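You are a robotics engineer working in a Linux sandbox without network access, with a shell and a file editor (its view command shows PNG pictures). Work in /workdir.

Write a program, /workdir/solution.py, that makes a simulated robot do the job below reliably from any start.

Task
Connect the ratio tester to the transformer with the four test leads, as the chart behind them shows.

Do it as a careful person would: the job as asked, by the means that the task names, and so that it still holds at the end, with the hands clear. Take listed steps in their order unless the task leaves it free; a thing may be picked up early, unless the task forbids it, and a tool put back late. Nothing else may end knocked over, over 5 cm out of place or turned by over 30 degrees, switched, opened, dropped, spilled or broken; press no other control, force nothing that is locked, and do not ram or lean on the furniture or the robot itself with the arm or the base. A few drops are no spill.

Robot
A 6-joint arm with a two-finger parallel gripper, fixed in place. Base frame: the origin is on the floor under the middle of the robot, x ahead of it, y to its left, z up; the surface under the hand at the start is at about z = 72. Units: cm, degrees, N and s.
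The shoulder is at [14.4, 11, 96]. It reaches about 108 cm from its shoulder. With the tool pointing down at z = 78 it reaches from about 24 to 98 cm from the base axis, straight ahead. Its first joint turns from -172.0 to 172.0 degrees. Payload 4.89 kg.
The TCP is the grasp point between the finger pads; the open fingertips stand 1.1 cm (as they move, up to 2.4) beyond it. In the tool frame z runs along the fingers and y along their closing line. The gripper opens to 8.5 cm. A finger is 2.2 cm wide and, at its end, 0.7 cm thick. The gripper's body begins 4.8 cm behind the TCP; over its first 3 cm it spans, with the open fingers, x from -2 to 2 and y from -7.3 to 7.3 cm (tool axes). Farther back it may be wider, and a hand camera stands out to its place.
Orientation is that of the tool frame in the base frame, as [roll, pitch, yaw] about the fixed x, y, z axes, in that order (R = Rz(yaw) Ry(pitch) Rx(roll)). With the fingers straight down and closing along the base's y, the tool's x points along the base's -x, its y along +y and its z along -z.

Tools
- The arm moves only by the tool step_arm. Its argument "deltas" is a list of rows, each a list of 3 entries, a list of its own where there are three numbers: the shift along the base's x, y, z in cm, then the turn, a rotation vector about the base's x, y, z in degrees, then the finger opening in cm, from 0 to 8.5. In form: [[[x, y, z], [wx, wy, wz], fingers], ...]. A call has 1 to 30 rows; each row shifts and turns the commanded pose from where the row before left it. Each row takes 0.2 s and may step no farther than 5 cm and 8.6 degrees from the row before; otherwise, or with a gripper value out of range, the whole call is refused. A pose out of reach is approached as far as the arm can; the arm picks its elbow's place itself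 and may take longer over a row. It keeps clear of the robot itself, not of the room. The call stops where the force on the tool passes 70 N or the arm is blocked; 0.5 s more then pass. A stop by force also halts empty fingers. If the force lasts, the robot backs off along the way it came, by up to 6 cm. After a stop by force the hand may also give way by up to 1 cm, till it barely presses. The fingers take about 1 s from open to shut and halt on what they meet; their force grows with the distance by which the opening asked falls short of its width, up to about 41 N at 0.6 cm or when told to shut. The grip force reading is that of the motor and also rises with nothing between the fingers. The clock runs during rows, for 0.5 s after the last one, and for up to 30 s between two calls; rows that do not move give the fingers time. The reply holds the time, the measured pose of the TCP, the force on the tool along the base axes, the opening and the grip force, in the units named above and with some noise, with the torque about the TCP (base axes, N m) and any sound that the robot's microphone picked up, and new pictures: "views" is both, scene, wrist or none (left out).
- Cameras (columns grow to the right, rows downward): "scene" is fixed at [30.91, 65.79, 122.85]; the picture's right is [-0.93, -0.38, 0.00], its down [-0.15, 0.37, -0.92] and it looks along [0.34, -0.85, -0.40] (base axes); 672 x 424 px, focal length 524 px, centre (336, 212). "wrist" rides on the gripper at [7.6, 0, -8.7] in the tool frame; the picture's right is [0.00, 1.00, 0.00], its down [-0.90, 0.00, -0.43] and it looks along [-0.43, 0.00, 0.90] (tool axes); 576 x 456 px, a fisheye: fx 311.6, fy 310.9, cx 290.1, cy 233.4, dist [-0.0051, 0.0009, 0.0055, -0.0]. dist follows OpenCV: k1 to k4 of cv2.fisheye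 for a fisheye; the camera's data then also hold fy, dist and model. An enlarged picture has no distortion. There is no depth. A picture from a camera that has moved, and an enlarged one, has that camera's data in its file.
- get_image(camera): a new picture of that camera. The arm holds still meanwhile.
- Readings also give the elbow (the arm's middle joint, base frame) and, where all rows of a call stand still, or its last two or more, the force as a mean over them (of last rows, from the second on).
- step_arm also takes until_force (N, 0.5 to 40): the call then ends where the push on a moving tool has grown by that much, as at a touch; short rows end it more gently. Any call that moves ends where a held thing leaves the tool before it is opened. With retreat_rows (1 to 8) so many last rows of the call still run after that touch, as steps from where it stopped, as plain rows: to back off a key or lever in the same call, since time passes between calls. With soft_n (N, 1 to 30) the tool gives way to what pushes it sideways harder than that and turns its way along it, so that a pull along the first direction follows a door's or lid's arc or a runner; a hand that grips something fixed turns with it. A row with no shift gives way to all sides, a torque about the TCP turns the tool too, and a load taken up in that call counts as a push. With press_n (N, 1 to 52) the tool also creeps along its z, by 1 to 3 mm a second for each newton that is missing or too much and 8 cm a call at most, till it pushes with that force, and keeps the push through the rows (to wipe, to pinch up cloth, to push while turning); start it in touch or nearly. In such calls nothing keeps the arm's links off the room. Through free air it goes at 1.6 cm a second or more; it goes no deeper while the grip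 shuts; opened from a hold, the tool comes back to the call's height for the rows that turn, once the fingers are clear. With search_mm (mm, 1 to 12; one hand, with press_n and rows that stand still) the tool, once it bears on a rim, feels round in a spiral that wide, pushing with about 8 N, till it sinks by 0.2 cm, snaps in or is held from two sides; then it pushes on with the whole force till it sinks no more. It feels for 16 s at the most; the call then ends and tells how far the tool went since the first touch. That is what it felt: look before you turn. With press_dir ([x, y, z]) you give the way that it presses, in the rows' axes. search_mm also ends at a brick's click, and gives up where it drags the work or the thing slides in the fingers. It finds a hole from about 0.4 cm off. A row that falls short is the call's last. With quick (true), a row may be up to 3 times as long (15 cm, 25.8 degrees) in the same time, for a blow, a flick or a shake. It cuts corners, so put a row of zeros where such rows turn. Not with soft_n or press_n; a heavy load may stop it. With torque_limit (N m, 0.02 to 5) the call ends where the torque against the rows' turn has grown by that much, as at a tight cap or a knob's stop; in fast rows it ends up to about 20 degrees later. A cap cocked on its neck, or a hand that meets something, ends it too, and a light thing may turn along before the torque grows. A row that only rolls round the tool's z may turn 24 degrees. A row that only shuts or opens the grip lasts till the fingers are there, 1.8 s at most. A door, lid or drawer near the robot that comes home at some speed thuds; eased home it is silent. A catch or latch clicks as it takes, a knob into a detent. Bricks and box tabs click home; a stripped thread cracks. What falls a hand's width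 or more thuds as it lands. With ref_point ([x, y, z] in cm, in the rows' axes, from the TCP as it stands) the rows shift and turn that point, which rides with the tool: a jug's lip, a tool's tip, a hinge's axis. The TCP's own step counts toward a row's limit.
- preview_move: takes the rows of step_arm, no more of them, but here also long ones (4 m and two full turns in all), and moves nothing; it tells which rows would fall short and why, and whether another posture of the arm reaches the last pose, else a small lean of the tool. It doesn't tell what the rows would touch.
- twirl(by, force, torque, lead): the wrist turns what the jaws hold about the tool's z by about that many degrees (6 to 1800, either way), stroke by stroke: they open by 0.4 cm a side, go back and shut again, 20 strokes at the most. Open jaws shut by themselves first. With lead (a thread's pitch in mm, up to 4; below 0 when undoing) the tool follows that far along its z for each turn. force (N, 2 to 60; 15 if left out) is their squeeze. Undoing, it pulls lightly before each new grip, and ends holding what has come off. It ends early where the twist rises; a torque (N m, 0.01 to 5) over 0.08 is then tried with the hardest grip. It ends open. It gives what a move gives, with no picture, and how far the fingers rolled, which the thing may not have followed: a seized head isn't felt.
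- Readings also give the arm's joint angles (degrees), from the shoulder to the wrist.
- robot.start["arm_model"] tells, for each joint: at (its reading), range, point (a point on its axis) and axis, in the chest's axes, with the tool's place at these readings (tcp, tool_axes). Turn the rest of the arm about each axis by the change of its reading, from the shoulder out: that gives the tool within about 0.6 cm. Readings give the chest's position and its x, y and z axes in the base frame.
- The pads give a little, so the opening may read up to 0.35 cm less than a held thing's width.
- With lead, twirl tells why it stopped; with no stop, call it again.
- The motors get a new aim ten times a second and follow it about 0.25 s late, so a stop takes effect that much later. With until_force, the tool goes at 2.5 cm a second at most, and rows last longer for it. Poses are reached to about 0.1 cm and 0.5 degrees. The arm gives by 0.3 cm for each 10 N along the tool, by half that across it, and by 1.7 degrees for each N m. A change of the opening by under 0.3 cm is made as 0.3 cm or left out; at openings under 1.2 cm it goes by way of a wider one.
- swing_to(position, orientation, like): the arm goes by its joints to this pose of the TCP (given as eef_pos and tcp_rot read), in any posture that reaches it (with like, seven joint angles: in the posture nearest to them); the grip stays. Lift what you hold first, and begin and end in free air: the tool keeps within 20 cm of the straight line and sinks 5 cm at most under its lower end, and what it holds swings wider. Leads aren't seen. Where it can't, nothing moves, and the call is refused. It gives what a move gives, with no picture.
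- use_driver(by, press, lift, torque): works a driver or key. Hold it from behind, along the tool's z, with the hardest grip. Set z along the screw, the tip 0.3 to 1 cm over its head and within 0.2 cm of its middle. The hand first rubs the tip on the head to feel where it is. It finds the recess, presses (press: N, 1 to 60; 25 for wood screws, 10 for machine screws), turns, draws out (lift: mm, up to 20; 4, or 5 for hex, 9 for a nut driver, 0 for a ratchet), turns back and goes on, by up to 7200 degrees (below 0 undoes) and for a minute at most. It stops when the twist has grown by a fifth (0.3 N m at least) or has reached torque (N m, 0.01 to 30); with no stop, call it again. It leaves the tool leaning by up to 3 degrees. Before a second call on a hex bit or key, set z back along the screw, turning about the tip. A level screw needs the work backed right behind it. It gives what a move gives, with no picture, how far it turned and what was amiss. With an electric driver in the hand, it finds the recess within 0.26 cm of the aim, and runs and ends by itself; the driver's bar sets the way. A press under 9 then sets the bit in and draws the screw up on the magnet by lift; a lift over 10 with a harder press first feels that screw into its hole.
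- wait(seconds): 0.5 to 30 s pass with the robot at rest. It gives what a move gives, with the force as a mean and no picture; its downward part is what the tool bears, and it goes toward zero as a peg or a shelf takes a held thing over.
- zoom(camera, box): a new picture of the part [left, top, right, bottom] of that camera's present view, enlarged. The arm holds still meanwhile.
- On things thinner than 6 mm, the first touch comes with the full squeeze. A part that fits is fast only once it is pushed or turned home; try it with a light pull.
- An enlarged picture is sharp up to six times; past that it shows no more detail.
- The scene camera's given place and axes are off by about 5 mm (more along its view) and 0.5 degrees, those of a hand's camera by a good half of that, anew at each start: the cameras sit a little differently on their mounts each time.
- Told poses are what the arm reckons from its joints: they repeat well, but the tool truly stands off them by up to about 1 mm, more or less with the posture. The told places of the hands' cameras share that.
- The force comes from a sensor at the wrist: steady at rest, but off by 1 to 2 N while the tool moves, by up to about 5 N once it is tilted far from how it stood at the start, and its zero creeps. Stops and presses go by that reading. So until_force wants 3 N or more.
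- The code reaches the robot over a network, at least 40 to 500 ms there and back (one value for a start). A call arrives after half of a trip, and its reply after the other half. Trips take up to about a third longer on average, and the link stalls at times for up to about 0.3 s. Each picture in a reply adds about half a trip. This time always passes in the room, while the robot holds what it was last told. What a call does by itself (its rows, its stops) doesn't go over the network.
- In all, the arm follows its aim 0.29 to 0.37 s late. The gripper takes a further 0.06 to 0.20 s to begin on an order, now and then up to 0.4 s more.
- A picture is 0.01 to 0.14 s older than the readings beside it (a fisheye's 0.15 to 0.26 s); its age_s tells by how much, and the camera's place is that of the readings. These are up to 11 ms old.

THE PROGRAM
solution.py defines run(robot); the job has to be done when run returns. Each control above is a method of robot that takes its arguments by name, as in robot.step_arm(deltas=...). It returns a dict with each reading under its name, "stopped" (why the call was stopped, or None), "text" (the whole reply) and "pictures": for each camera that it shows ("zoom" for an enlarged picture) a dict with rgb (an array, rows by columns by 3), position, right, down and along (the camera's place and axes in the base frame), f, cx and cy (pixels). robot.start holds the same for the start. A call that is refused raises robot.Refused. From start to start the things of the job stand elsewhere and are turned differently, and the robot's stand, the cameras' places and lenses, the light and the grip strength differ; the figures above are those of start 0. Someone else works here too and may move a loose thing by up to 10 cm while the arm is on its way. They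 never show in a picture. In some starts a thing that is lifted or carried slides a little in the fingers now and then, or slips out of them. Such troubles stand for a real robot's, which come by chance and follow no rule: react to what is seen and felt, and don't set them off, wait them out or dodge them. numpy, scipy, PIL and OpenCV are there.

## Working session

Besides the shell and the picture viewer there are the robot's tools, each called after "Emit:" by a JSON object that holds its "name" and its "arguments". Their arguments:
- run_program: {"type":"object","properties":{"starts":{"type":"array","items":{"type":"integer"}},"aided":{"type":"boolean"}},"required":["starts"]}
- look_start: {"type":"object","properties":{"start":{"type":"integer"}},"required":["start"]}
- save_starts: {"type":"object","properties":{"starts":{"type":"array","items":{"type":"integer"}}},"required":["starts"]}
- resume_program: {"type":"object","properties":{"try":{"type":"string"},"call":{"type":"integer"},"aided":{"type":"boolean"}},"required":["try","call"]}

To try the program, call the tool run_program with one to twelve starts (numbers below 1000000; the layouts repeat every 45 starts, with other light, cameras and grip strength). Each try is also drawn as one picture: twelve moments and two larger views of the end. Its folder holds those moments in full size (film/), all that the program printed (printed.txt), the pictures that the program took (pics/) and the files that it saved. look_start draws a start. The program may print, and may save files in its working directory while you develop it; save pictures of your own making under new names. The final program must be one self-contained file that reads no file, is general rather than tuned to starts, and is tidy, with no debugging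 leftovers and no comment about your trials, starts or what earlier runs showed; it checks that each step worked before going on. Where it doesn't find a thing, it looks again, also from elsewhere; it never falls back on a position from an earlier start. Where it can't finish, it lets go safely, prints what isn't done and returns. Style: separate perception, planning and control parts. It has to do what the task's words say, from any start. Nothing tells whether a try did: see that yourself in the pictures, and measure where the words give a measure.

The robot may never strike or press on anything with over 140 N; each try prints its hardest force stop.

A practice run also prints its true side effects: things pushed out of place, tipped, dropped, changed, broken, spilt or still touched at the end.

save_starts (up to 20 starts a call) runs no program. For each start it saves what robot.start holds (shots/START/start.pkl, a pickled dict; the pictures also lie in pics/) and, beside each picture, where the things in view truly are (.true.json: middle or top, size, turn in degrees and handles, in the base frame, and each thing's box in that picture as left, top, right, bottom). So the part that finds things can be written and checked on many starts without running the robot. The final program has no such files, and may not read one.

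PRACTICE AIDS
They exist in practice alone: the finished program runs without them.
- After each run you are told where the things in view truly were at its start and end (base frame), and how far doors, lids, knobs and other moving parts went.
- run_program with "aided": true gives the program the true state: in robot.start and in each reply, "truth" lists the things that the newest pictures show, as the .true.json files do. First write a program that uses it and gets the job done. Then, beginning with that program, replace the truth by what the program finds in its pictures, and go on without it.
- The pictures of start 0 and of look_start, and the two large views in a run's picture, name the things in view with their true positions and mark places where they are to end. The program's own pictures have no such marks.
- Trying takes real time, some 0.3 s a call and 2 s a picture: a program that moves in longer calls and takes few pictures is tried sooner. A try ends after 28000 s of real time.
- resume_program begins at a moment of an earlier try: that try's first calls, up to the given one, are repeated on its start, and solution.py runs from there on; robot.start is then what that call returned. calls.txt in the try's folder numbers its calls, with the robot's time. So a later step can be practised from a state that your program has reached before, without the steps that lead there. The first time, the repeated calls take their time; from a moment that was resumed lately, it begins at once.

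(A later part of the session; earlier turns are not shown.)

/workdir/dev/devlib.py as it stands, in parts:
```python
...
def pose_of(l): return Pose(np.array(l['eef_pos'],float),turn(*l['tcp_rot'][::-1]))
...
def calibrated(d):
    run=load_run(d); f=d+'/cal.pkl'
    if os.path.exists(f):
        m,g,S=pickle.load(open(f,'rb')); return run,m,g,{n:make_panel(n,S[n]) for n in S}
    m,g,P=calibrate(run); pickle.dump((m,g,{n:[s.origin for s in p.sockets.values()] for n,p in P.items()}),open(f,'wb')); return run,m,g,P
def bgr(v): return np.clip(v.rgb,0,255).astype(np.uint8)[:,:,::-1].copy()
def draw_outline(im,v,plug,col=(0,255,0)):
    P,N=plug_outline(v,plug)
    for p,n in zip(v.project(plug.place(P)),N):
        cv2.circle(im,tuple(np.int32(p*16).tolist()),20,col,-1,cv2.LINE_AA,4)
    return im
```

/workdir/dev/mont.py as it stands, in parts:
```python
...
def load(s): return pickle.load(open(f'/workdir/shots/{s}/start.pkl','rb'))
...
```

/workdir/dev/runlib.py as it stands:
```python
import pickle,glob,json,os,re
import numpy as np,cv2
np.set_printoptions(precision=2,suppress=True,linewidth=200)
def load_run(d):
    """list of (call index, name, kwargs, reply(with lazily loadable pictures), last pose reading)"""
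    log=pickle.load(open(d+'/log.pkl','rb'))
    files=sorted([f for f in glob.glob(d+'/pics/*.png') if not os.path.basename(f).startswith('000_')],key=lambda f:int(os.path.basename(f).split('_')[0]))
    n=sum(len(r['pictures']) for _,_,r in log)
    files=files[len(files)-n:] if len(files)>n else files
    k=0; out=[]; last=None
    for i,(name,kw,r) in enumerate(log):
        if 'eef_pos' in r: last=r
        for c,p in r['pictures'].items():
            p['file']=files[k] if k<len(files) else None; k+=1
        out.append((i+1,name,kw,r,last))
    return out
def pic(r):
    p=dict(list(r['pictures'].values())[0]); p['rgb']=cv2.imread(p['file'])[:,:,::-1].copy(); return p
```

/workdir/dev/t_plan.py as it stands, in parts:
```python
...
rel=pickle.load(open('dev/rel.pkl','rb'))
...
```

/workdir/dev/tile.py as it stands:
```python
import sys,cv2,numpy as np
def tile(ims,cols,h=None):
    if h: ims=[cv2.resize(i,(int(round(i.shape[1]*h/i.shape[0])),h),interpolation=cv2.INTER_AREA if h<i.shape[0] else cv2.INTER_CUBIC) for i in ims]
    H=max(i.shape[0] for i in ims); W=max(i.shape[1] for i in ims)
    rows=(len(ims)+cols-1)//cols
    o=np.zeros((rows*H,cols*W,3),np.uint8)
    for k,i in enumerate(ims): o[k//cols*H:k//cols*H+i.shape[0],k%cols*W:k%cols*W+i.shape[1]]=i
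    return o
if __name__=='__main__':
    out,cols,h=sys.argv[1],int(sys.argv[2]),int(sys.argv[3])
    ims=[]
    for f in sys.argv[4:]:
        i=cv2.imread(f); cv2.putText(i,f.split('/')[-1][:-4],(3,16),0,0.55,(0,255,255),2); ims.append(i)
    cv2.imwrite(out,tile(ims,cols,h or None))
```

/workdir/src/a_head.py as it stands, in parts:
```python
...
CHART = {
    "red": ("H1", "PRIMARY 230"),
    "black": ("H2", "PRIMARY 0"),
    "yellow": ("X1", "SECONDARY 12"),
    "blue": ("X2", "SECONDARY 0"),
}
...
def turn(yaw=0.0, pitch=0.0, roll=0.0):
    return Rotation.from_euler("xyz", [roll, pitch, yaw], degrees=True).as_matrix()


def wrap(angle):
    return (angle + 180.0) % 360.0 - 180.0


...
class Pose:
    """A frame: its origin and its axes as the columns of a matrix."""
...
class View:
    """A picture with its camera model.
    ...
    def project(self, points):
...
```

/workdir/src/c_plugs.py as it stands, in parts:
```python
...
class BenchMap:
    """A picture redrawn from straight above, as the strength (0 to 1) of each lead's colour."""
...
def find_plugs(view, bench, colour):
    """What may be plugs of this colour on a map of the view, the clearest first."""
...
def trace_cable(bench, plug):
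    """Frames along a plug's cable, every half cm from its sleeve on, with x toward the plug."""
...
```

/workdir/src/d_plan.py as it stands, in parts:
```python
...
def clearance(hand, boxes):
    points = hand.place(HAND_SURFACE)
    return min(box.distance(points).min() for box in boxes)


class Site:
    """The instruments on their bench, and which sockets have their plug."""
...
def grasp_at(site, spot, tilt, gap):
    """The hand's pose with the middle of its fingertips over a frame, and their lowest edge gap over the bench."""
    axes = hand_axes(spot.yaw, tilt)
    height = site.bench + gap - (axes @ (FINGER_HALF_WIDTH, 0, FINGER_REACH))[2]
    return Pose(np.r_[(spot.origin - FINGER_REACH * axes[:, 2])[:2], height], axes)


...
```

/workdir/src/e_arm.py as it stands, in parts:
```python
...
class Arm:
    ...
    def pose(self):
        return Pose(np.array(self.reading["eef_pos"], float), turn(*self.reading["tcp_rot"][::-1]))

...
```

```bash
cd /workdir && cat src/f_job.py src/z_dev.py dev/build.sh dev/devlib.py
```

```text
# ======================================================================
# Control: the job
# ======================================================================

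ARM_STIFFNESS = 33.0         # N for each cm that the arm gives
STAND_OFF = 1.6              # between pin and panel while both are measured
MOST_PUSH = 42.0
MOST_STEPS = 45


def survey(arm):
    """Finds both instruments' sockets and calibrates the hand camera on them; None if that fails."""
    views, rough = [], {}
    for index, (x, y) in enumerate([(45, -22), (45, 0), (45, -44), (55, -22), (38, -22)]):
        arm.move(Pose(np.array([x, y, BENCH_Z + 36]), hand_axes(0, 22)), opening=8.5)
        view = arm.look()
        if index == 0:
            arm.gains = colour_gains(view)
        for name, points in rough_sockets([arm.view(view.picture)]).items():
            if len(points) > len(rough.get(name, [])):
                rough[name] = points
        if all(len(rough.get(name, [])) >= 3 for name in TERMINALS):
            break
    if len(rough) < len(TERMINALS):
        return None
    for stations in ([(-35, 32, 24), (0, 62, 26), (35, 32, 24), (0, 22, 24)],
                     [(-20, 45, 28), (0, 35, 28), (20, 45, 28)],
                     [(-25, 25, 25), (0, 50, 24), (25, 25, 25)]):
        for name, points in rough.items():
            for station in stations:
                arm.move(viewpoint(np.median(points, axis=0), *station))
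                views.append(arm.look())
        mount, sockets = triangulate_sockets(views, rough_sockets(views))
        panels = [make_panel(name, points) for name, points in sockets.items()]
        if all(panels):
            arm.mount = mount
            return Site(panels)
        rough = {name: sockets[name] or points for name, points in rough.items()}
    return None


class Job:
    """Connects the leads one plug at a time, looking at the bench anew before each."""

    def __init__(self, arm, site):
        self.arm, self.site = arm, site
        self.setbacks = []       # plugs that could not be picked up where they lay
        self.parkings = []       # colours of the plugs that were moved out of a cable's way
        self.snags = []          # colours of the leads that caught on something when carried

    def work(self):
        """Does the job as far as it can; returns the sockets that are left without a seated plug."""
        site, checked = self.site, False
        for _ in range(MOST_STEPS):
            plugs = self.search()
            if plugs:
                self.advance(plugs)
                checked = False
            elif checked:
                break
            else:
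                self.check_sockets()
                checked = True
        return [label for colour in CHART for label in site.open_sockets(colour)]

    def advance(self, plugs):
        """Connects one plug, or first moves one aside that its cable would cover."""
        site = self.site
        plug, label = next_connection(site, plugs, [other for other in plugs if self.setbacks_of(other) >= 2])
        in_the_way = [other for other in plugs_in_the_way(site, plugs, plug, label)
                      if self.parkings.count(other.colour) < 2]
        if in_the_way:
            plug, label = in_the_way[0], None
        dbg('STEP', plug.colour, plug.pose.origin[:2] - (site.front, site.left), round(plug.pose.yaw), '->', label or 'park')  # dev
        others = [other for other in plugs if other is not plug]
        if label is None:
            self.parkings.append(plug.colour)
        held = self.pick_up(plug)
        if held is None:
            self.setbacks.append(plug)
        elif label is None:
            self.put_down(held, parking_spot(site, plug.colour, plug.pose.origin[1], others))
        else:
            self.connect(plug, held, label, others)

    def setbacks_of(self, plug):
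        return sum(other.colour == plug.colour and np.linalg.norm(other.pose.origin - plug.pose.origin) < 2.0
                   for other in self.setbacks)

    def travel(self, pose, opening=8.5):
        """Moves the empty hand to a pose, above the instruments."""
        here = self.arm.pose
        if here.origin[2] < self.site.clear_z - 0.5:
            self.arm.move(Pose(np.r_[here.origin[:2], self.site.clear_z], here.axes))
        self.arm.move(Pose(np.r_[pose.origin[:2], max(pose.origin[2], self.site.clear_z)], pose.axes), pose,
                      opening=opening)

    # ---- looking

    def search(self):
        """The loose plugs that are still wanted."""
        site, seen = self.site, []
        wanted = {colour: len(site.open_sockets(colour)) for colour in CHART if site.open_sockets(colour)}

        def best(score):
            return [plug for colour, count in wanted.items()
                    for plug in [p for p in seen if p.colour == colour and p.score > score][:count]]

        for stations, enough in zip(search_stations(site), (0.82, 0.72)):
            while stations and len(best(enough)) < sum(wanted.values()):
                stations.sort(key=lambda station: abs(station.origin[1] - self.arm.pose.origin[1]))
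                self.travel(stations.pop(0))
                view = self.arm.look()
                middle = Pose(np.array([view.eye[0] + 6, view.eye[1], site.plug_z]), np.eye(3))
                bench = BenchMap(view, middle, (24, 36), site.obstacles)
                seen = distinct(seen + [plug for colour in wanted for plug in find_plugs(view, bench, colour)
                                        if self.setbacks_of(plug) < 5])
        dbg('seen', ' '.join(f'{p.colour}({p.pose.origin[0] - site.front:.0f},{p.pose.origin[1] - site.left:.0f}|{p.pose.yaw:.0f}){p.score:.2f}' for p in seen if p.score > 0.55))  # dev
        return best(0.55)

    def inspect(self, plug):
        """The plug as seen from right above with a map of what lies round it; (None, None) if it is gone."""
        site = self.site
        x, y, _ = plug.pose.place((-4, 0, 0))
        self.travel(overhead(x, y, site.clear_z, np.clip(plug.pose.yaw, -45, 45), -8.0))
        view = self.arm.look_closely(plug.pose.place(list(itertools.product((-15, 5), (-7, 7), (0,)))))
        bench = BenchMap(view, Pose(np.array([x, y, site.plug_z]), np.eye(3)), (14, 14), site.obstacles)
        for seen in find_plugs(view, bench, plug.colour):
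            if seen.score > 0.55 and np.linalg.norm(seen.pose.origin - plug.pose.origin) < 2.0:
                return seen, bench
        return None, None

    def check_sockets(self):
        """Looks at every connection, and presses home a plug that stands off its seat."""
        site = self.site
        for label, colour in sorted(((label, colour) for colour in CHART for label in CHART[colour]),
                                    key=lambda pair: -site.sockets[pair[0]].origin[1]):
            socket, gap = site.sockets[label], None
            for back, aside in ((5, 0), (9, 3), (9, -3)):
                x, y, _ = socket.place((-back, aside, 0))
                self.travel(overhead(x, y, site.clear_z))
                gap = plug_gap(self.arm.look_closely(socket.place([(-6, -3, 0), (1, 3, 0)])), colour, socket)
                if gap is not None:
                    break
            site.plugged.discard(label)
            if gap is not None and (gap < 0.3 or self.press_home(colour, socket, gap)):
                site.plugged.add(label)

    # ---- handling

    def holds_plug(self):
        return abs(self.arm.width - 2 * PLUG_HALF_WIDTH) < 0.2

    def pick_up(self, sighting):
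        """Grasps a plug and returns its pose in the hand. One that is hard to get at is pulled free instead."""
        plug, bench = self.inspect(sighting)
        if plug is None:
            dbg('  gone')  # dev
            return None
        reachable = clearance(body_grasp(self.site, plug.pose), self.site.obstacles) > 0.4 and abs(plug.pose.yaw) < 120
        covered = clutter(bench, plug.colour, plug.pose, (-2.8, 2.6), 1.45, 0.95) > 30
        dbg('  inspect', plug.score, 'err', terr(plug.colour, plug.pose), 'clear', clearance(body_grasp(self.site, plug.pose), self.site.obstacles), 'clutter', clutter(bench, plug.colour, plug.pose, (-2.8, 2.6), 1.45, 0.95))  # dev
        if not reachable or covered != (self.setbacks_of(sighting) % 2 == 1):
            pull = cable_grasp(self.site, bench, plug)
            if pull is not None:
                self.pull_cable(*pull)
            if pull is not None or not reachable:
                return None
        return self.grasp(plug)

    def grasp(self, plug):
        arm, site = self.arm, self.site
        self.travel(body_grasp(site, plug.pose).shifted(6 * UP), GRASP_OPENING)
        arm.shift(-3.5 * UP, until_force=6)
        view = arm.look_closely(plug.pose.place([(-3.5, -2, -0.6), (3, 2, 0.6)]))
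        pose, found = fit_plug(view, plug.colour, plug.pose, (0.5, 0.4, 0.03, 10, 1, 1))
        dbg('  pregrasp', found, plug.pose.local(pose.origin), 'err', terr(plug.colour, pose))  # dev
        if found < 0.4:
            return None
        hand = body_grasp(site, pose)
        arm.move(hand.shifted(2 * UP))
        if arm.move(hand, step=0.5, until_force=5):
            arm.shift(0.1 * UP)
        short = arm.pose.origin[2] - hand.origin[2]
        if short < 0.7:
            arm.grip(0.0)
            dbg('  grasp', short, arm.width, arm.reading['finger_force'])  # dev
            if self.holds_plug():
                return arm.pose.inverse() @ Pose(pose.origin, turn(pose.yaw))
            arm.grip(GRASP_OPENING + 0.5)
        dbg('  grasp FAILED', short)  # dev
        return None

    def pull_cable(self, hand, end):
        arm = self.arm
        self.travel(hand.shifted(6 * UP), 1.7)
        arm.move(hand.shifted(1.0 * UP), until_force=6)
        if arm.move(hand.shifted(-0.3 * UP), step=0.2, until_force=4):
            arm.shift(0.12 * UP)
        arm.grip(0.0)
        dbg('  PULL', arm.pose.origin - hand.origin, arm.width, arm.force, end.origin - hand.origin)  # dev
        if 0.1 < arm.width < 0.6:
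            arm.move(arm.pose.shifted(0.8 * UP), end, end.shifted(-1.2 * UP), until_force=7)
            dbg('   pulled', arm.pose.origin - end.origin, arm.width, arm.force)  # dev
        arm.grip(2.0)

    def carry(self, end, most_pull):
        """Carries the held plug to a hand pose; False if its lead caught or it left the fingers."""
        stopped = self.arm.move(*carry_path(self.site, self.arm.pose, end), until_force=most_pull)
        if stopped: dbg('  CARRY', stopped[:90], self.arm.width, self.arm.force, self.arm.pose.origin - end.origin)  # dev
        return self.holds_plug() and np.linalg.norm(self.arm.pose.origin - end.origin) < 1.0

    def put_down(self, held, spot):
        """Lays the held plug on the bench at a spot, or as near to it as its lead allows."""
        arm = self.arm
        hand = Pose(spot.origin - hand_axes(spot.yaw, GRASP_TILT) @ held.origin, hand_axes(spot.yaw, GRASP_TILT))
        if self.holds_plug():
            self.carry(hand.shifted(2 * UP), 12)
        if self.holds_plug():
            arm.shift((hand.origin[2] - 0.1 - arm.pose.origin[2]) * UP, step=0.5, until_force=4)
        dbg('  put down', spot.origin[:2] - (self.site.front, self.site.left), arm.pose.origin - hand.origin, arm.width)  # dev
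        arm.grip(GRASP_OPENING + 0.5)

    def connect(self, plug, held, label, others):
        """Takes the held plug to its socket and seats it; lays it down again if that fails."""
        arm, site = self.arm, self.site
        socket = site.sockets[label]
        if not self.carry(pin_at(socket, held, -STAND_OFF), 7 + 5 * min(self.snags.count(plug.colour), 3)):
            if self.holds_plug():
                self.snags.append(plug.colour)
            self.put_down(held, parking_spot(site, plug.colour, plug.pose.origin[1], others))
            return
        for _ in range(4):
            view = arm.look_closely(np.vstack([(arm.pose @ held).place([(-3, -1.5, -0.7), (-3, 1.5, -0.7)]),
                                               socket.place([(0, 0, 1.4)])]))
            measured = fit_held_plug(view, plug.colour, held) if self.holds_plug() else None
            if measured is None or not can_insert(site, socket, measured):
                dbg('  UNFIT')  # dev
                break
            steady = np.linalg.norm(measured.place((PIN_TIP, 0, 0)) - held.place((PIN_TIP, 0, 0))) < 0.45
            held = measured
            hole, quality = match_disc(view, socket.origin, socket.axes, 0.45, extent=0.6)
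            dbg('    hole', quality, hole - socket.origin, steady)  # dev
            if steady and self.insert(Pose(hole, socket.axes) if quality > 0.7 else socket, held):
                site.plugged.add(label)
                self.let_go(socket)
                return
            arm.move(pin_at(socket, held, -STAND_OFF), step=1.0)
        self.put_down(held, parking_spot(site, plug.colour, socket.origin[1], others))

    def insert(self, socket, held):
        """Finds the hole and pushes the plug home. If it does not snap in, it is drawn out again."""
        arm, forward = self.arm, socket.axes[:, 0]

        def tip():
            return socket.local((arm.pose @ held).place((PIN_TIP, 0, 0)))

        arm.sounds = ""
        arm.move(pin_at(socket, held, -0.5))
        arm.move(pin_at(socket, held, 0.7), step=0.2, until_force=6)
        dbg('    in', tip(), arm.force)  # dev
        if tip()[0] < 0.45:
            arm.stand(3, press_n=10, search_mm=5, press_dir=forward.tolist())
            dbg('    SEARCH', tip(), arm.force)  # dev
            arm.move(pin_at(moved(socket, tip() * (0, 1, 1)), held, tip()[0]))
        if tip()[0] > 0.45 and self.push(forward):
            dbg('    seated', tip())  # dev
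            return True
        dbg('    NOT SEATED', tip(), arm.sounds)  # dev
        arm.shift(-(tip()[0] + 1.0) * forward, step=0.5)
        return False

    def push(self, forward):
        """Pushes the held plug on till it has snapped in and bears on its seat, then eases off."""
        arm, start = self.arm, self.arm.pose.origin
        for _ in range(12):
            arm.shift(0.25 * forward)
            push = -arm.force @ forward
            if (push > (18 if "snap" in arm.sounds else MOST_PUSH) or not self.holds_plug()
                    or (arm.pose.origin - start) @ forward > PIN_LENGTH + 0.3):
                break
        dbg('    push', _ + 1, arm.force, arm.sounds)  # dev
        arm.shift(-max(push - 2, 0) / ARM_STIFFNESS * forward)
        return arm.sounds.rfind("snap") > arm.sounds.rfind("pop")

    def let_go(self, socket):
        self.arm.grip(GRASP_OPENING + 0.3)
        self.arm.shift(socket.axes @ (-1.0, 0.0, 3.0))

    def press_home(self, colour, socket, gap):
        """Grasps a plug that hangs in its socket and pushes it in; True if it then sits on its seat."""
        arm = self.arm
        plug = moved(socket, (PIN_LENGTH - PIN_TIP - gap, 0, 0))
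        hand = body_grasp(self.site, plug).shifted((plug.origin[2] - self.site.plug_z) * UP)
        self.travel(hand.shifted(socket.axes @ (-1.0, 0.0, 4.0)), GRASP_OPENING + 0.3)
        arm.move(hand, until_force=5)
        arm.grip(0.0)
        arm.sounds = ""
        snapped = self.holds_plug() and self.push(socket.axes[:, 0])
        arm.grip(GRASP_OPENING + 0.3)
        gap = plug_gap(arm.look_closely(socket.place([(-5, -2, -0.7), (0, 2, 1.2)])), colour, socket)
        self.let_go(socket)
        dbg('  PRESS HOME', snapped, gap)  # dev
        return snapped or (gap is not None and gap < 0.3)

    def withdraw(self):
        """Lays down what the hand may still hold and lifts it clear."""
        arm, site = self.arm, self.site
        if arm.opening == 0.0 and self.holds_plug():
            arm.shift((min(site.front - 9 - arm.pose.origin[0], 0), 0, 0), until_force=10)
            arm.shift((site.bench + FINGER_REACH - arm.pose.origin[2]) * UP, until_force=4)
        arm.grip(max(arm.opening, GRASP_OPENING + 0.3))
        self.travel(search_stations(site)[0][0])


def run(robot):
    arm = Arm(robot)
    site = survey(arm)
    if site is None:
        print("Not done: the sockets of the tester and the transformer were not found.")
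        return
    dbg('site', site.front, site.left, site.bench, arm.mount)  # dev
    job = Job(arm, site)
    try:
        missing = job.work()
    except robot.Refused as refusal:
        print("The robot refused a call:", refusal)
        missing = [label for colour in CHART for label in site.open_sockets(colour)]
    job.withdraw()
    print("Not done: no seated plug in " + ", ".join(missing) if missing else "All four leads are connected.")

# ---- dev recorder ----
import pickle as _pk
class _Rec:
    def __init__(s,r): s._r=r; s.start=r.start; s.Refused=r.Refused; s.log=[]; s.truth=r.start.get('truth'); s.notes=[]
    def __getattr__(s,n):
        f=getattr(s._r,n)
        def g(**k):
            r=f(**k); q={a:b for a,b in r.items() if a not in('pictures',)}
            q['pictures']={c:{a:b for a,b in p.items() if a!='rgb'} for c,p in (r.get('pictures') or {}).items()}
            if r.get('pictures') and 'truth' in r: s.truth=r['truth']
            s.log.append((n,k,q)); return r
        return g
_REC=None
def dbg(*a):
    if _REC is None: return
    _REC.notes.append(f'[{len(_REC.log)}] '+' '.join(str(np.round(x,2)) if isinstance(x,(np.ndarray,float,np.floating)) else str(x) for x in a))
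_run=run
def run(robot):
    global _REC
    _REC=_Rec(robot)
    try: _run(_REC)
    finally:
        print('events:',', '.join(f'{k} {n}' for k in ('STEP','-> park','gone','FAILED','PULL','CARRY','UNFIT','SEARCH','NOT SEATED','PRESS HOME') if (n:=sum(k in l for l in _REC.notes))))
        _pk.dump(_REC.log,open('log.pkl','wb')); open('notes.txt','w').write('\n'.join(_REC.notes)+'\n')
def terr(colour,pose):
    c=[t for t in (_REC and _REC.truth or []) if t['name']==colour+' plug']
    if not c: return '-'
    t=min(c,key=lambda t:np.linalg.norm(np.array(t['centre'])-pose.origin))
    return np.r_[pose.axes.T@(pose.place([.2,0,0])-t['centre']),wrap(2*(pose.yaw-t['yaw']-90))/2]
#!/bin/sh
cd /workdir
if [ "$1" = final ]; then cat src/[a-f]_*.py | grep -v '  # dev$' > solution.py; else cat src/[a-f]_*.py src/z_dev.py > solution.py; fi
python -c "import ast;ast.parse(open('solution.py').read())" && wc -l solution.py
import sys; sys.path.insert(0,'/workdir/dev')
from runlib import *
from tile import tile
import glob
for f in sorted(glob.glob('/workdir/src/[a-y]_*.py')): exec(open(f).read())
def dbg(*a): print(*a)
def terr(*a): return ''
def pose_of(l): return Pose(np.array(l['eef_pos'],float),turn(*l['tcp_rot'][::-1]))
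def truth_plugs(truth):
    out=[]
    for t in truth or []:
        if t['name'].endswith(' plug'):
            ax=turn(t['yaw']+90,t['tilt']-90)
            out.append((t['name'].split()[0],Pose(np.array(t['centre'])+[0,0,.0]-0.2*ax[:,0],ax)))
    return out
def calibrate(run):
    W=[(i,r,l) for i,n,k,r,l in run if n=='get_image'][:9]
    g=colour_gains(View(pic(W[0][1])))
    views=[View(pic(r),gains=g) for i,r,l in W[1:]]
    m,S=triangulate_sockets(views,rough_sockets(views))
    return m,g,{n:make_panel(n,S[n]) for n in S}
def calibrated(d):
    run=load_run(d); f=d+'/cal.pkl'
    if os.path.exists(f):
        m,g,S=pickle.load(open(f,'rb')); return run,m,g,{n:make_panel(n,S[n]) for n in S}
    m,g,P=calibrate(run); pickle.dump((m,g,{n:[s.origin for s in p.sockets.values()] for n,p in P.items()}),open(f,'wb')); return run,m,g,P
def bgr(v): return np.clip(v.rgb,0,255).astype(np.uint8)[:,:,::-1].copy()
def draw_outline(im,v,plug,col=(0,255,0)):
    P,N=plug_outline(v,plug)
    for p,n in zip(v.project(plug.place(P)),N):
        cv2.circle(im,tuple(np.int32(p*16).tolist()),20,col,-1,cv2.LINE_AA,4)
    return im
```

```bash
cd /workdir && cat dev/t5.py dev/runlib.py dev/hov.py dev/tile.py; cat runs/014_start43/notes.txt; ls runs/014_start43 runs/014_start43/pics | head -40
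```

```text
from devlib import *
d=sys.argv[1]
run,m,g,P=calibrated(d); site=Site(list(P.values())); ims=[]
notes=open(d+'/notes.txt').read().split('\n')
idx=[int(re.match(r'\[(\d+)\]',l).group(1)) for l in notes if 'inspect' in l]
if len(sys.argv)>2: idx=[int(a) for a in sys.argv[2:]]
for i,n,k,r,l in run:
    if i in idx:
        v=View(pic(r),m,g,pose_of(l),l['width'])
        b=BenchMap(v,Pose(np.array([v.eye[0],v.eye[1],site.plug_z]),np.eye(3)),(12,8),site.obstacles)
        xs,ys=(np.arange(-h,h,.1) for h in (12,8)); pts=b.frame.place(np.stack(np.meshgrid(xs,ys,[0.],indexing='ij'),-1)[:,:,0])
        a=np.clip(sample(v.rgb,v.project(pts)),0,255).astype(np.uint8)[:,:,::-1]
        L=b.leads; mk=np.dstack([L['blue']+L['black'],L['yellow']+L['black'],L['red']+L['yellow']+L['black']])
        im=cv2.resize(np.hstack([a,np.uint8(np.clip(mk,0,1)*255)]),None,fx=1.5,fy=1.5); cv2.putText(im,str(i),(3,16),0,.6,(0,255,255),2); ims.append(im)
cv2.imwrite('dev/out/a.png',tile(ims[:12],4))
import pickle,glob,json,os,re
import numpy as np,cv2
np.set_printoptions(precision=2,suppress=True,linewidth=200)
def load_run(d):
    """list of (call index, name, kwargs, reply(with lazily loadable pictures), last pose reading)"""
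    log=pickle.load(open(d+'/log.pkl','rb'))
    files=sorted([f for f in glob.glob(d+'/pics/*.png') if not os.path.basename(f).startswith('000_')],key=lambda f:int(os.path.basename(f).split('_')[0]))
    n=sum(len(r['pictures']) for _,_,r in log)
    files=files[len(files)-n:] if len(files)>n else files
    k=0; out=[]; last=None
    for i,(name,kw,r) in enumerate(log):
        if 'eef_pos' in r: last=r
        for c,p in r['pictures'].items():
            p['file']=files[k] if k<len(files) else None; k+=1
        out.append((i+1,name,kw,r,last))
    return out
def pic(r):
    p=dict(list(r['pictures'].values())[0]); p['rgb']=cv2.imread(p['file'])[:,:,::-1].copy(); return p
import sys; sys.path.insert(0,'dev')
from runlib import *
from tile import tile
d=sys.argv[1]; lo,hi=int(sys.argv[2]),int(sys.argv[3]); ims=[]
for i,n,k,r,l in load_run(d):
    if n=='get_image' and lo<=i<=hi:
        im=pic(r)['rgb'][:,:,::-1][0:400,30:546].copy(); cv2.putText(im,str(i),(3,16),0,0.55,(0,255,255),2); ims.append(im)
cv2.imwrite('dev/out/a.png',tile(ims,4,int(sys.argv[4]) if len(sys.argv)>4 else 360))
import sys,cv2,numpy as np
def tile(ims,cols,h=None):
    if h: ims=[cv2.resize(i,(int(round(i.shape[1]*h/i.shape[0])),h),interpolation=cv2.INTER_AREA if h<i.shape[0] else cv2.INTER_CUBIC) for i in ims]
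    H=max(i.shape[0] for i in ims); W=max(i.shape[1] for i in ims)
    rows=(len(ims)+cols-1)//cols
    o=np.zeros((rows*H,cols*W,3),np.uint8)
    for k,i in enumerate(ims): o[k//cols*H:k//cols*H+i.shape[0],k%cols*W:k%cols*W+i.shape[1]]=i
    return o
if __name__=='__main__':
    out,cols,h=sys.argv[1],int(sys.argv[2]),int(sys.argv[3])
    ims=[]
    for f in sys.argv[4:]:
        i=cv2.imread(f); cv2.putText(i,f.split('/')[-1][:-4],(3,16),0,0.55,(0,255,255),2); ims.append(i)
    cv2.imwrite(out,tile(ims,cols,h or None))
[27] site 68.49 -8.92 72.02 [ 0.02 -0.07  0.49  0.01 -0.    0.  ]
[37] seen red(6,8|31)0.99 yellow(-6,-41|3)0.99 black(-8,-11|5)0.98 yellow(-6,-29|1)0.98 red(-1,18|32)0.98 blue(-14,-55|-28)0.95 black(-9,-0|6)0.95 blue(-9,-45|-27)0.94
[37] STEP blue [ -9.11 -45.  ] -27 -> park
[40]   inspect 0.95 err [ 0.11  0.11 -0.04  0.02] clear 6.84 clutter 0.0
[44]   pregrasp 1.0 [-0.01  0.01  0.  ] err [ 0.1   0.12 -0.04  0.01]
[47]   grasp 0.03 1.28 33.2
[49]   put down [ -5.5  -51.01] [0.07 0.04 0.02] 1.28
[60] seen red(5,8|31)0.99 black(-8,-11|5)0.98 red(-1,18|33)0.98 yellow(-6,-29|1)0.98 yellow(-5,-41|19)0.97 blue(-6,-51|-26)0.95 blue(-14,-55|-20)0.95 black(-9,-0|6)0.94
[60] STEP black [ -8.15 -11.33] 5 -> H2
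[63]   inspect 0.93 err [0.07 0.08 0.05 0.18] clear 6.34 clutter 0.0
[67]   pregrasp 0.97 [ 0.06  0.03 -0.05] err [ 0.13  0.11 -0.    0.28]
[70]   grasp 0.06 1.28 32.9
[73]     held fit 0.99 [-0.15  0.09  2.44] 19.14 err [ 0.1   0.18 -0.04  0.01]
[73]     hole 0.98 [-0.    0.04 -0.  ] True
[75]     in [ 0.62 -0.02 -0.05] [-4.4  0.9 -0.4]
[81]     push 6 [-24.    1.2   2.1] snap
[82]     seated [ 1.52  0.02 -0.07]
[91] seen red(5,8|31)1.00 red(-1,18|32)0.98 yellow(-6,-29|2)0.98 yellow(-6,-41|18)0.97 blue(-6,-51|-26)0.96 blue(-14,-55|-21)0.93 black(-9,-0|6)0.93 black(-14,-1|-19)0.55
[91] STEP yellow [ -5.53 -40.57] 18 -> SECONDARY 12
[94]   inspect 0.97 err [ 0.09  0.12  0.05 -0.03] clear 3.85 clutter 0.0
[98]   pregrasp 1.0 [0.01 0.02 0.  ] err [ 0.1   0.15  0.06 -0.11]
[101]   grasp 0.04 1.28 32.7
[104]     held fit 1.0 [-0.21  0.08  2.31] 20.08 err [0.01 0.13 0.05 0.  ]
[104]     hole 0.98 [-0.    0.02  0.03] True
[106]     in [0.57 0.01 0.01] [-3.4  0.8  1.1]
[112]     push 6 [-23.5   3.9   2.9] snap
[113]     seated [1.4  0.   0.01]
[125] seen red(5,8|31)0.99 yellow(-6,-29|3)0.97 red(-1,18|33)0.97 blue(-7,-51|-16)0.95 blue(-14,-55|-20)0.95 black(-9,-0|6)0.94
[125] STEP yellow [ -6.12 -29.26] 3 -> X1
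[128]   inspect 0.97 err [ 0.03  0.13  0.05 -0.02] clear 4.86 clutter 0.0
[132]   pregrasp 1.0 [-0.02  0.01  0.01] err [ 0.    0.15  0.06 -0.38]
[135]   grasp 0.01 1.28 33.8
[138]     held fit 1.0 [-0.18  0.07  2.35] 20.06 err [0.04 0.1  0.03 0.06]
[138]     hole 0.98 [-0.    0.02 -0.  ] True
[140]     in [ 0.6  -0.01 -0.  ] [-3.4 -1.8  1.1]
[146]     push 6 [-24.3  -2.8   2.8] snap
[147]     seated [ 1.44  0.01 -0.01]
[159] seen red(6,8|32)0.99 red(-1,18|32)0.98 blue(-7,-51|-30)0.95 black(-9,-0|7)0.95 blue(-14,-55|-20)0.94
[159] STEP black [-9.17 -0.19] 7 -> PRIMARY 0
[162]   inspect 0.8 err [0.02 0.06 0.06 0.47] clear 4.94 clutter 1.94
[166]   pregrasp 0.92 [ 0.05 -0.   -0.05] err [0.07 0.06 0.01 0.25]
[169]   grasp 0.03 1.32 32.2
[172]     held fit 0.93 [-0.4   0.09  2.44] 19.33 err [ 0.24  0.1  -0.14 -0.24]
[172]     hole 0.98 [-0.    0.03  0.02] True
[174]     in [ 0.61 -0.02 -0.1 ] [-3.5 -0.8 -0.3]
[180]     push 6 [-18.4   1.9  -0.2] snap
[181]     seated [ 1.57  0.02 -0.1 ]
[193] seen red(6,8|29)0.99 red(-1,18|32)0.98 blue(-7,-51|-31)0.95 blue(-14,-55|-20)0.95
[193] STEP red [5.57 8.5 ] 29 -> H1
[196]   inspect 0.98 err [ 0.08  0.17  0.06 -0.27] clear 0.0 clutter 0.67
[202] seen red(6,9|28)0.99 red(-1,18|32)0.97 blue(-7,-50|-30)0.94 blue(-14,-55|-20)0.93
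[202] STEP red [5.54 8.5 ] 28 -> H1
[205]   inspect 0.98 err [ 0.07  0.12  0.06 -0.48] clear 0.0 clutter 0.67
[211] seen red(6,9|28)0.99 red(-1,18|32)0.97 blue(-14,-55|-20)0.94 blue(-7,-50|-28)0.93
[211] STEP blue [ -7.16 -50.46] -28 -> SECONDARY 0
[214]   inspect 0.97 err [ 0.05  0.05  0.05 -0.26] clear 1.14 clutter 0.23
[218]   pregrasp 1.0 [ 0.    0.04 -0.01] err [ 0.05  0.09  0.04 -0.3 ]
[221]   grasp 0.01 1.28 32.7
[224]     held fit 1.0 [-0.21  0.12  2.35] 20.05 err [ 0.04  0.17  0.03 -0.37]
[224]     hole 0.97 [-0.    0.04 -0.01] True
[226]     in [0.65 0.04 0.01] [-5.1  0.4  1.4]
[232]     push 6 [-24.1   3.9   1.8] snap
[233]     seated [ 1.42  0.02 -0.  ]
[245] seen red(6,9|27)0.99 red(-1,18|32)0.98 blue(-14,-55|-19)0.94
[245] STEP blue [-14.25 -55.04] -19 -> X2
[248]   inspect 0.97 err [-0.01  0.12  0.05  0.03] clear 9.19 clutter 0.02
[252]   pregrasp 1.0 [-0.01  0.01  0.  ] err [-0.02  0.13  0.05  0.01]
[255]   grasp -0.07 1.32 33.3
[258]     held fit 1.0 [-0.2   0.09  2.26] 19.82 err [ 0.01  0.14 -0.01 -0.65]
[258]     hole 0.97 [-0.    0.04  0.01] True
[260]     in [ 0.58 -0.01 -0.01] [-3.6  0.4  0.8]
[265]     push 5 [-18.2   0.8   1.4] snap
[266]     seated [ 1.4   0.   -0.01]
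[278] seen red(6,9|28)0.99 red(-1,18|32)0.98
[278] STEP red [-0.53 17.91] 32 -> H1
[281]   inspect 0.97 err [ 0.05  0.09  0.06 -0.31] clear 5.02 clutter 0.06
[285]   pregrasp 1.0 [-0.01  0.02  0.01] err [ 0.04  0.11  0.07 -0.42]
[288]   grasp 0.0 1.28 32.9
[291]     held fit 1.0 [-0.2   0.11  2.3 ] 19.64 err [-0.    0.12  0.04  0.31]
[291]     hole 0.97 [-0.    0.05 -0.01] True
[293]     in [0.51 0.01 0.01] [-1.4  0.9  0.3]
[299]     push 6 [-18.4   0.7   2.9] snap
[300]     seated [ 1.43 -0.01 -0.  ]
[306] seen red(6,8|30)0.99
[306] STEP red [5.56 8.48] 30 -> PRIMARY 230
[309]   inspect 0.98 err [ 0.06  0.13  0.06 -0.33] clear 0.0 clutter 0.68
[312] seen red(6,8|31)1.00
[312] STEP red [5.59 8.49] 31 -> PRIMARY 230
[315]   inspect 0.99 err [ 0.07  0.12  0.06 -0.34] clear 0.0 clutter 0.68
[318] seen red(6,8|30)0.99
[318] STEP red [5.53 8.45] 30 -> PRIMARY 230
[321]   inspect 0.98 err [ 0.06  0.12  0.05 -0.25] clear 0.0 clutter 0.65
[348] seen red(11,47|-1)0.61
[348] STEP red [11.33 46.87] -1 -> PRIMARY 230
[351]   gone
[378] seen red(-18,47|180)0.57
[378] STEP red [-17.63  46.58] 180 -> PRIMARY 230
[381]   gone
[408] seen 
[411]     gap fit red 0.96 -0.01
[414]     gap fit black 0.99 -0.1
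[417]     gap fit yellow 0.96 -0.02
[420]     gap fit blue 1.0 -0.01
[423]     gap fit black 0.98 -0.0
[426]     gap fit red 0.0 0.18
[429]     gap fit red 0.0 0.29
[432]     gap fit red 0.0 0.28
[435]     gap fit blue 1.0 -0.01
[438]     gap fit yellow 0.94 -0.03
[465] seen red(11,47|-1)0.58 red(-3,-0|-22)0.58
[465] STEP red [11.31 46.85] -1 -> PRIMARY 230
[468]   gone
[495] seen 
[498]     gap fit red 0.97 -0.01
[501]     gap fit black 0.99 -0.07
[504]     gap fit yellow 0.96 -0.12
[507]     gap fit blue 1.0 -0.01
[510]     gap fit black 0.98 -0.08
[513]     gap fit red 0.0 0.17
[516]     gap fit red 0.0 0.27
[519]     gap fit red 0.11 0.28
[522]     gap fit blue 1.0 -0.01
[525]     gap fit yellow 0.95 -0.04
[552] seen red(11,47|-1)0.60 red(-3,-0|-21)0.57 red(-18,47|-175)0.55
[552] STEP red [11.49 46.8 ] -1 -> PRIMARY 230
[555]   gone
[582] seen red(11,47|2)0.59 red(-5,-2|-19)0.55
[582] STEP red [11.28 46.85] 2 -> PRIMARY 230
[585]   gone
[612] seen red(11,47|-1)0.59 red(-3,-0|-21)0.57
[612] STEP red [11.4  46.85] -1 -> PRIMARY 230
[615]   gone
[642] seen red(-3,-0|-21)0.58
[642] STEP red [-3.27 -0.2 ] -21 -> PRIMARY 230
[645]   gone
[672] seen 
[675]     gap fit red 0.97 0.0
[678]     gap fit black 0.98 -0.06
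[681]     gap fit yellow 0.98 -0.01
[684]     gap fit blue 1.0 0.01
[687]     gap fit black 0.98 0.0
[690]     gap fit red 0.0 0.17
[693]     gap fit red 0.0 0.28
[696]     gap fit red 0.1 0.28
[699]     gap fit blue 1.0 -0.01
[702]     gap fit yellow 0.94 -0.01
[729] seen 
runs/014_start43:
calls.txt
film
film.png
log.pkl
notes.txt
pics
printed.txt
solution.py

runs/014_start43/pics:
000_scene.json
000_scene.png
000_wrist.json
000_wrist.png
003_wrist.json
003_wrist.png
007_wrist.json
007_wrist.png
010_wrist.json
010_wrist.png
014_wrist.json
014_wrist.png
017_wrist.json
017_wrist.png
021_wrist.json
021_wrist.png
024_wrist.json
024_wrist.png
028_wrist.json
028_wrist.png
031_wrist.json
031_wrist.png
036_wrist.json
036_wrist.png
040_wrist.json
040_wrist.png
044_wrist.json
044_wrist.png
048_zoom.json
```

```bash
cd /workdir && cat > dev/t6.py <<'E'
from devlib import *
d=sys.argv[1]; idx=[int(a) for a in sys.argv[2:]]
run,m,g,P=calibrated(d); site=Site(list(P.values())); ims=[]
for i,n,k,r,l in run:
    if i in idx:
        v=View(pic(r),m,g,pose_of(l),l['width'])
        b=BenchMap(v,Pose(np.array([v.eye[0],v.eye[1],site.plug_z]),np.eye(3)),(14,14),site.obstacles)
        im=bgr(v)
        for c in CHART:
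            for p in find_plugs(v,b,c):
                if p.score>0.7:
                    draw_outline(im,v,p.pose)
                    tr=trace_cable(b,p)
                    print(i,c,p.pose.origin-(site.front,site.left,0),p.pose.yaw,len(tr))
                    for j,f in enumerate(tr):
                        if f is not None:
                            cv2.circle(im,tuple(np.int32(v.project(f.origin)).tolist()),2,(255,255,0),-1)
                            hand = grasp_at(site, Pose(f.origin, turn(wrap(2 * f.yaw) / 2)), 3.0, 0.0)
                            print('  ',j,f.origin-(site.front,site.left,0),round(f.yaw),round(clearance(hand,site.obstacles),2))
        ims.append(im)
cv2.imwrite('dev/out/a.png',tile(ims,2))
E
python dev/t6.py runs/014_start43 196 309
```

```text
196 red [ 5.53  8.61 72.66] 28.746937035274087 29
   0 [ 2.87  7.22 72.64] 29 0.0
   1 [ 2.42  6.99 72.64] 29 0.0
   2 [ 1.98  6.75 72.63] 29 0.0
   3 [ 1.55  6.51 72.63] 29 0.0
   4 [ 1.12  6.25 72.63] 29 0.0
   5 [ 0.69  5.99 72.62] 29 0.0
   6 [ 0.27  5.71 72.62] 34 0.0
   7 [-0.15  5.45 72.62] 34 0.0
   8 [-0.58  5.19 72.61] 34 0.0
   9 [-0.99  4.9  72.61] 34 0.0
   10 [-1.41  4.63 72.61] 34 0.0
   11 [-1.83  4.36 72.6 ] 34 0.0
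   12 [-2.26  4.1  72.6 ] 29 0.0
   13 [-2.69  3.85 72.6 ] 29 0.0
   14 [-3.12  3.6  72.59] 29 0.0
   15 [-3.56  3.35 72.59] 29 0.0
   16 [-3.99  3.1  72.59] 29 0.0
   17 [-4.42  2.85 72.58] 29 0.0
   18 [-4.86  2.6  72.58] 29 0.0
   19 [-5.29  2.35 72.58] 29 0.0
   20 [-5.73  2.11 72.58] 29 0.16
   21 [-6.17  1.87 72.57] 29 0.6
   22 [-6.61  1.64 72.57] 24 1.02
   23 [-7.06  1.43 72.57] 24 1.48
   24 [-7.53  1.24 72.56] 19 1.96
309 red [ 5.52  8.56 72.66] 31.74744685770276 30
   0 [ 2.94  7.02 72.64] 32 0.0
   1 [ 2.51  6.77 72.64] 32 0.0
   2 [ 2.1   6.49 72.63] 37 0.0
   3 [ 1.69  6.2  72.63] 37 0.0
   4 [ 1.29  5.9  72.63] 37 0.0
   5 [ 0.9   5.58 72.62] 42 0.0
   6 [ 0.52  5.25 72.62] 42 0.0
   7 [ 0.15  4.92 72.62] 42 0.0
   8 [-0.22  4.58 72.61] 47 0.0
   9 [-0.58  4.24 72.61] 42 0.0
   10 [-0.92  3.87 72.61] 47 0.0
   11 [-1.29  3.53 72.6 ] 47 0.0
   12 [-1.65  3.18 72.6 ] 47 0.0
   14 [-2.25  2.4  72.59] 57 0.0
   15 [-2.56  2.01 72.59] 52 0.0
   16 [-2.89  1.63 72.59] 52 0.0
   17 [-3.22  1.25 72.58] 52 0.0
   18 [-3.53  0.86 72.58] 52 0.0
   19 [-3.83  0.46 72.58] 52 0.0
   20 [-4.13  0.06 72.57] 52 0.0
   21 [-4.43 -0.34 72.57] 52 0.0
   22 [-4.69 -0.77 72.57] 52 0.0
   23 [-4.93 -1.22 72.56] 52 0.0
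   24 [-5.29 -1.57 72.56] 47 0.0
   25 [-5.63 -1.94 72.56] 52 0.0
```

View /workdir/dev/out/a.png

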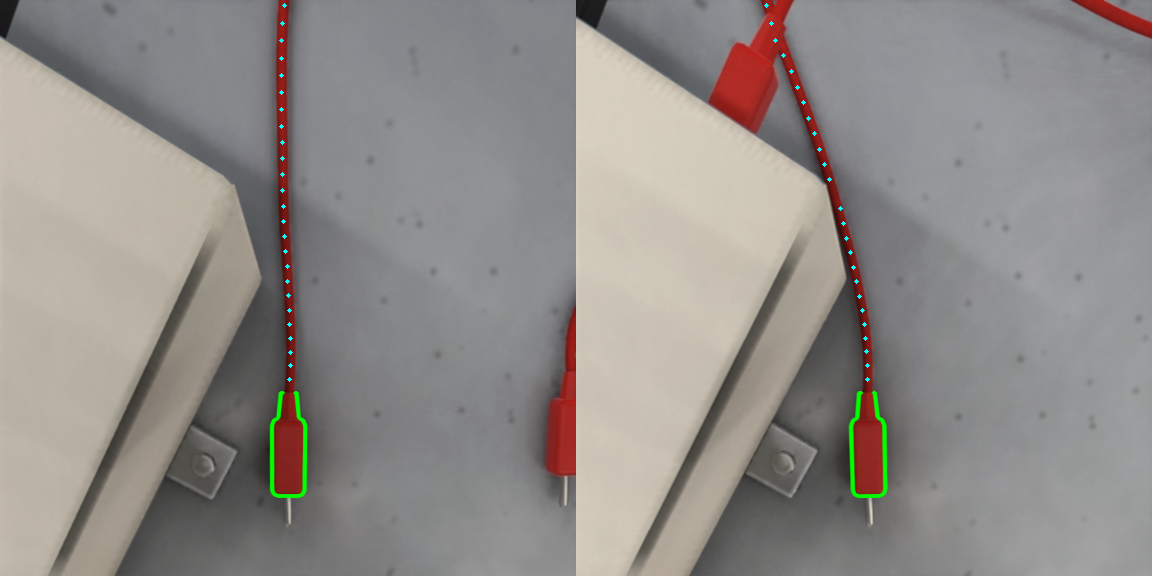

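```bash
cd /workdir && cat dev/t_plan.py dev/rel.py; ls shots | head -50 | tr '\n' ' '; python - <<'E'
import pickle
r=pickle.load(open('/workdir/dev/rel.pkl','rb'))
print(type(r), len(r)); k=list(r)[0] if isinstance(r,dict) else 0; print(r[k])
E
```

```text
from devlib import *
import time
rel=pickle.load(open('dev/rel.pkl','rb'))
def site_of(h):
    off={'tester':[0,-5,-10,-15],'transformer':[-28,-32.3,-36.6,-42.4,-46.7,-51]}
    return Site([make_panel(n,[np.array([h[0],h[1]+o,77.5]) for o in off[n]]) for n in off])
for s,(h,L) in rel.items():
    site=site_of(h); plugs=[Plug(c,p,1) for c,p in truth_plugs(L)]; out=[]; parks=[]
    un=[f'{p.colour}{clearance(body_grasp(site,p.pose),site.obstacles):.1f}' for p in plugs if clearance(body_grasp(site,p.pose),site.obstacles)<1]
    while plugs:
        p,l=next_connection(site,plugs,[]); w=[o for o in plugs_in_the_way(site,plugs,p,l) if parks.count(o.colour)<2]
        nm=lambda p:(p.colour[0] if p.colour!='black' else 'k')+f'{p.pose.origin[1]-h[1]:.0f}'
        if w:
            q=w[0]; a=nm(q); q.pose=parking_spot(site,q.colour,q.pose.origin[1],[o for o in plugs if o is not q]); parks.append(q.colour); out.append(f'[{a}>{q.pose.origin[1]-h[1]:.0f}]')
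        else: out.append(nm(p)+'>'+l.replace('PRIMARY ','P').replace('SECONDARY ','S')); plugs.remove(p); site.plugged.add(l)
    print(s,' '.join(out),un or '')
import pickle,sys,json
exec(open('src/a_head.py').read()+open('src/b_sockets.py').read())
out={}
for s in range(45):
    d=pickle.load(open(f'shots/{s}/start.pkl','rb'))
    est=[]
    for cam in ('wrist','scene'):
        v=View(d['pictures'][cam]); v=View(v.picture,gains=colour_gains(v))
        R=rough_sockets([v]); w=1 if cam=='wrist' else 0
        if len(R['tester'])==4: est.append((w,np.mean(R['tester'],0)+[0,7.5,0]))
        if len(R['transformer'])==6: est.append((w,R['transformer'][0]+[0,28,0]))
    seen={}
    for c in ('scene','wrist'):
        for t in json.load(open(f'shots/{s}/pics/000_{c}.true.json'))['things']:
            if 'plug' in t['name']: seen[(t['name'],tuple(t['centre']))]=t
    if not est: print(s,'?'); continue
    h=max(est,key=lambda e:e[0])[1]; h[0]=round((h[0]-58.5)/5)*5+58.5
    L=sorted(seen.values(),key=lambda t:-t['centre'][1])
    out[s]=(h,L)
    print(s,f'H1 {h[0]:.1f},{h[1]:.0f}',' '.join(f"{t['name'][0] if t['name'][:3]!='bla' else 'k'}({t['centre'][0]-h[0]:.0f},{t['centre'][1]-h[1]:.0f}|{wrap(t['yaw']+90):.0f})" for t in L))
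pickle.dump(out,open('dev/rel.pkl','wb'))
0 1 10 11 12 13 14 15 16 17 18 19 2 20 21 22 23 24 25 26 27 28 29 3 30 31 32 33 34 35 36 37 38 39 4 40 41 42 43 44 45 46 47 48 49 5 6 7 8 9 <class 'dict'> 42
(array([73.5       ,  6.42554494, 77.5       ]), [{'name': 'red plug', 'centre': [70.6, 18.3, 72.6], 'size': [1.3, 1.3, 5.4], 'yaw': -105.0, 'tilt': 90, 'foot_top_z': [72.0, 73.3], 'box': [490, 248, 506, 275]}, {'name': 'red plug', 'centre': [67.8, 7.5, 72.6], 'size': [1.3, 1.3, 5.4], 'yaw': -105.0, 'tilt': 90, 'foot_top_z': [72.0, 73.3], 'box': [445, 235, 461, 264]}, {'name': 'black plug', 'centre': [62.8, -2.4, 72.6], 'size': [1.3, 1.3, 5.4], 'yaw': -94.0, 'tilt': 90, 'foot_top_z': [72.0, 73.3], 'box': [397, 204, 410, 237]}, {'name': 'black plug', 'centre': [61.9, -13.6, 72.6], 'size': [1.3, 1.3, 5.4], 'yaw': -94.0, 'tilt': 90, 'foot_top_z': [72.0, 73.3], 'box': [325, 198, 337, 233]}, {'name': 'yellow plug', 'centre': [62.3, -17.6, 72.6], 'size': [1.3, 1.3, 5.4], 'yaw': -94.0, 'tilt': 90, 'foot_top_z': [72.0, 73.3], 'box': [297, 200, 308, 235]}, {'name': 'yellow plug', 'centre': [61.4, -28.8, 72.6], 'size': [1.3, 1.3, 5.4], 'yaw': -94.0, 'tilt': 90, 'foot_top_z': [72.0, 73.3], 'box': [219, 195, 230, 229]}, {'name': 'blue plug', 'centre': [58.9, -38.4, 72.6], 'size': [1.3, 1.3, 5.4], 'yaw': -98.0, 'tilt': 90, 'foot_top_z': [72.0, 73.3], 'box': [156, 180, 167, 215]}, {'name': 'blue plug', 'centre': [57.4, -49.5, 72.6], 'size': [1.3, 1.3, 5.4], 'yaw': -98.0, 'tilt': 90, 'foot_top_z': [72.0, 73.3], 'box': [93, 174, 107, 208]}])
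```

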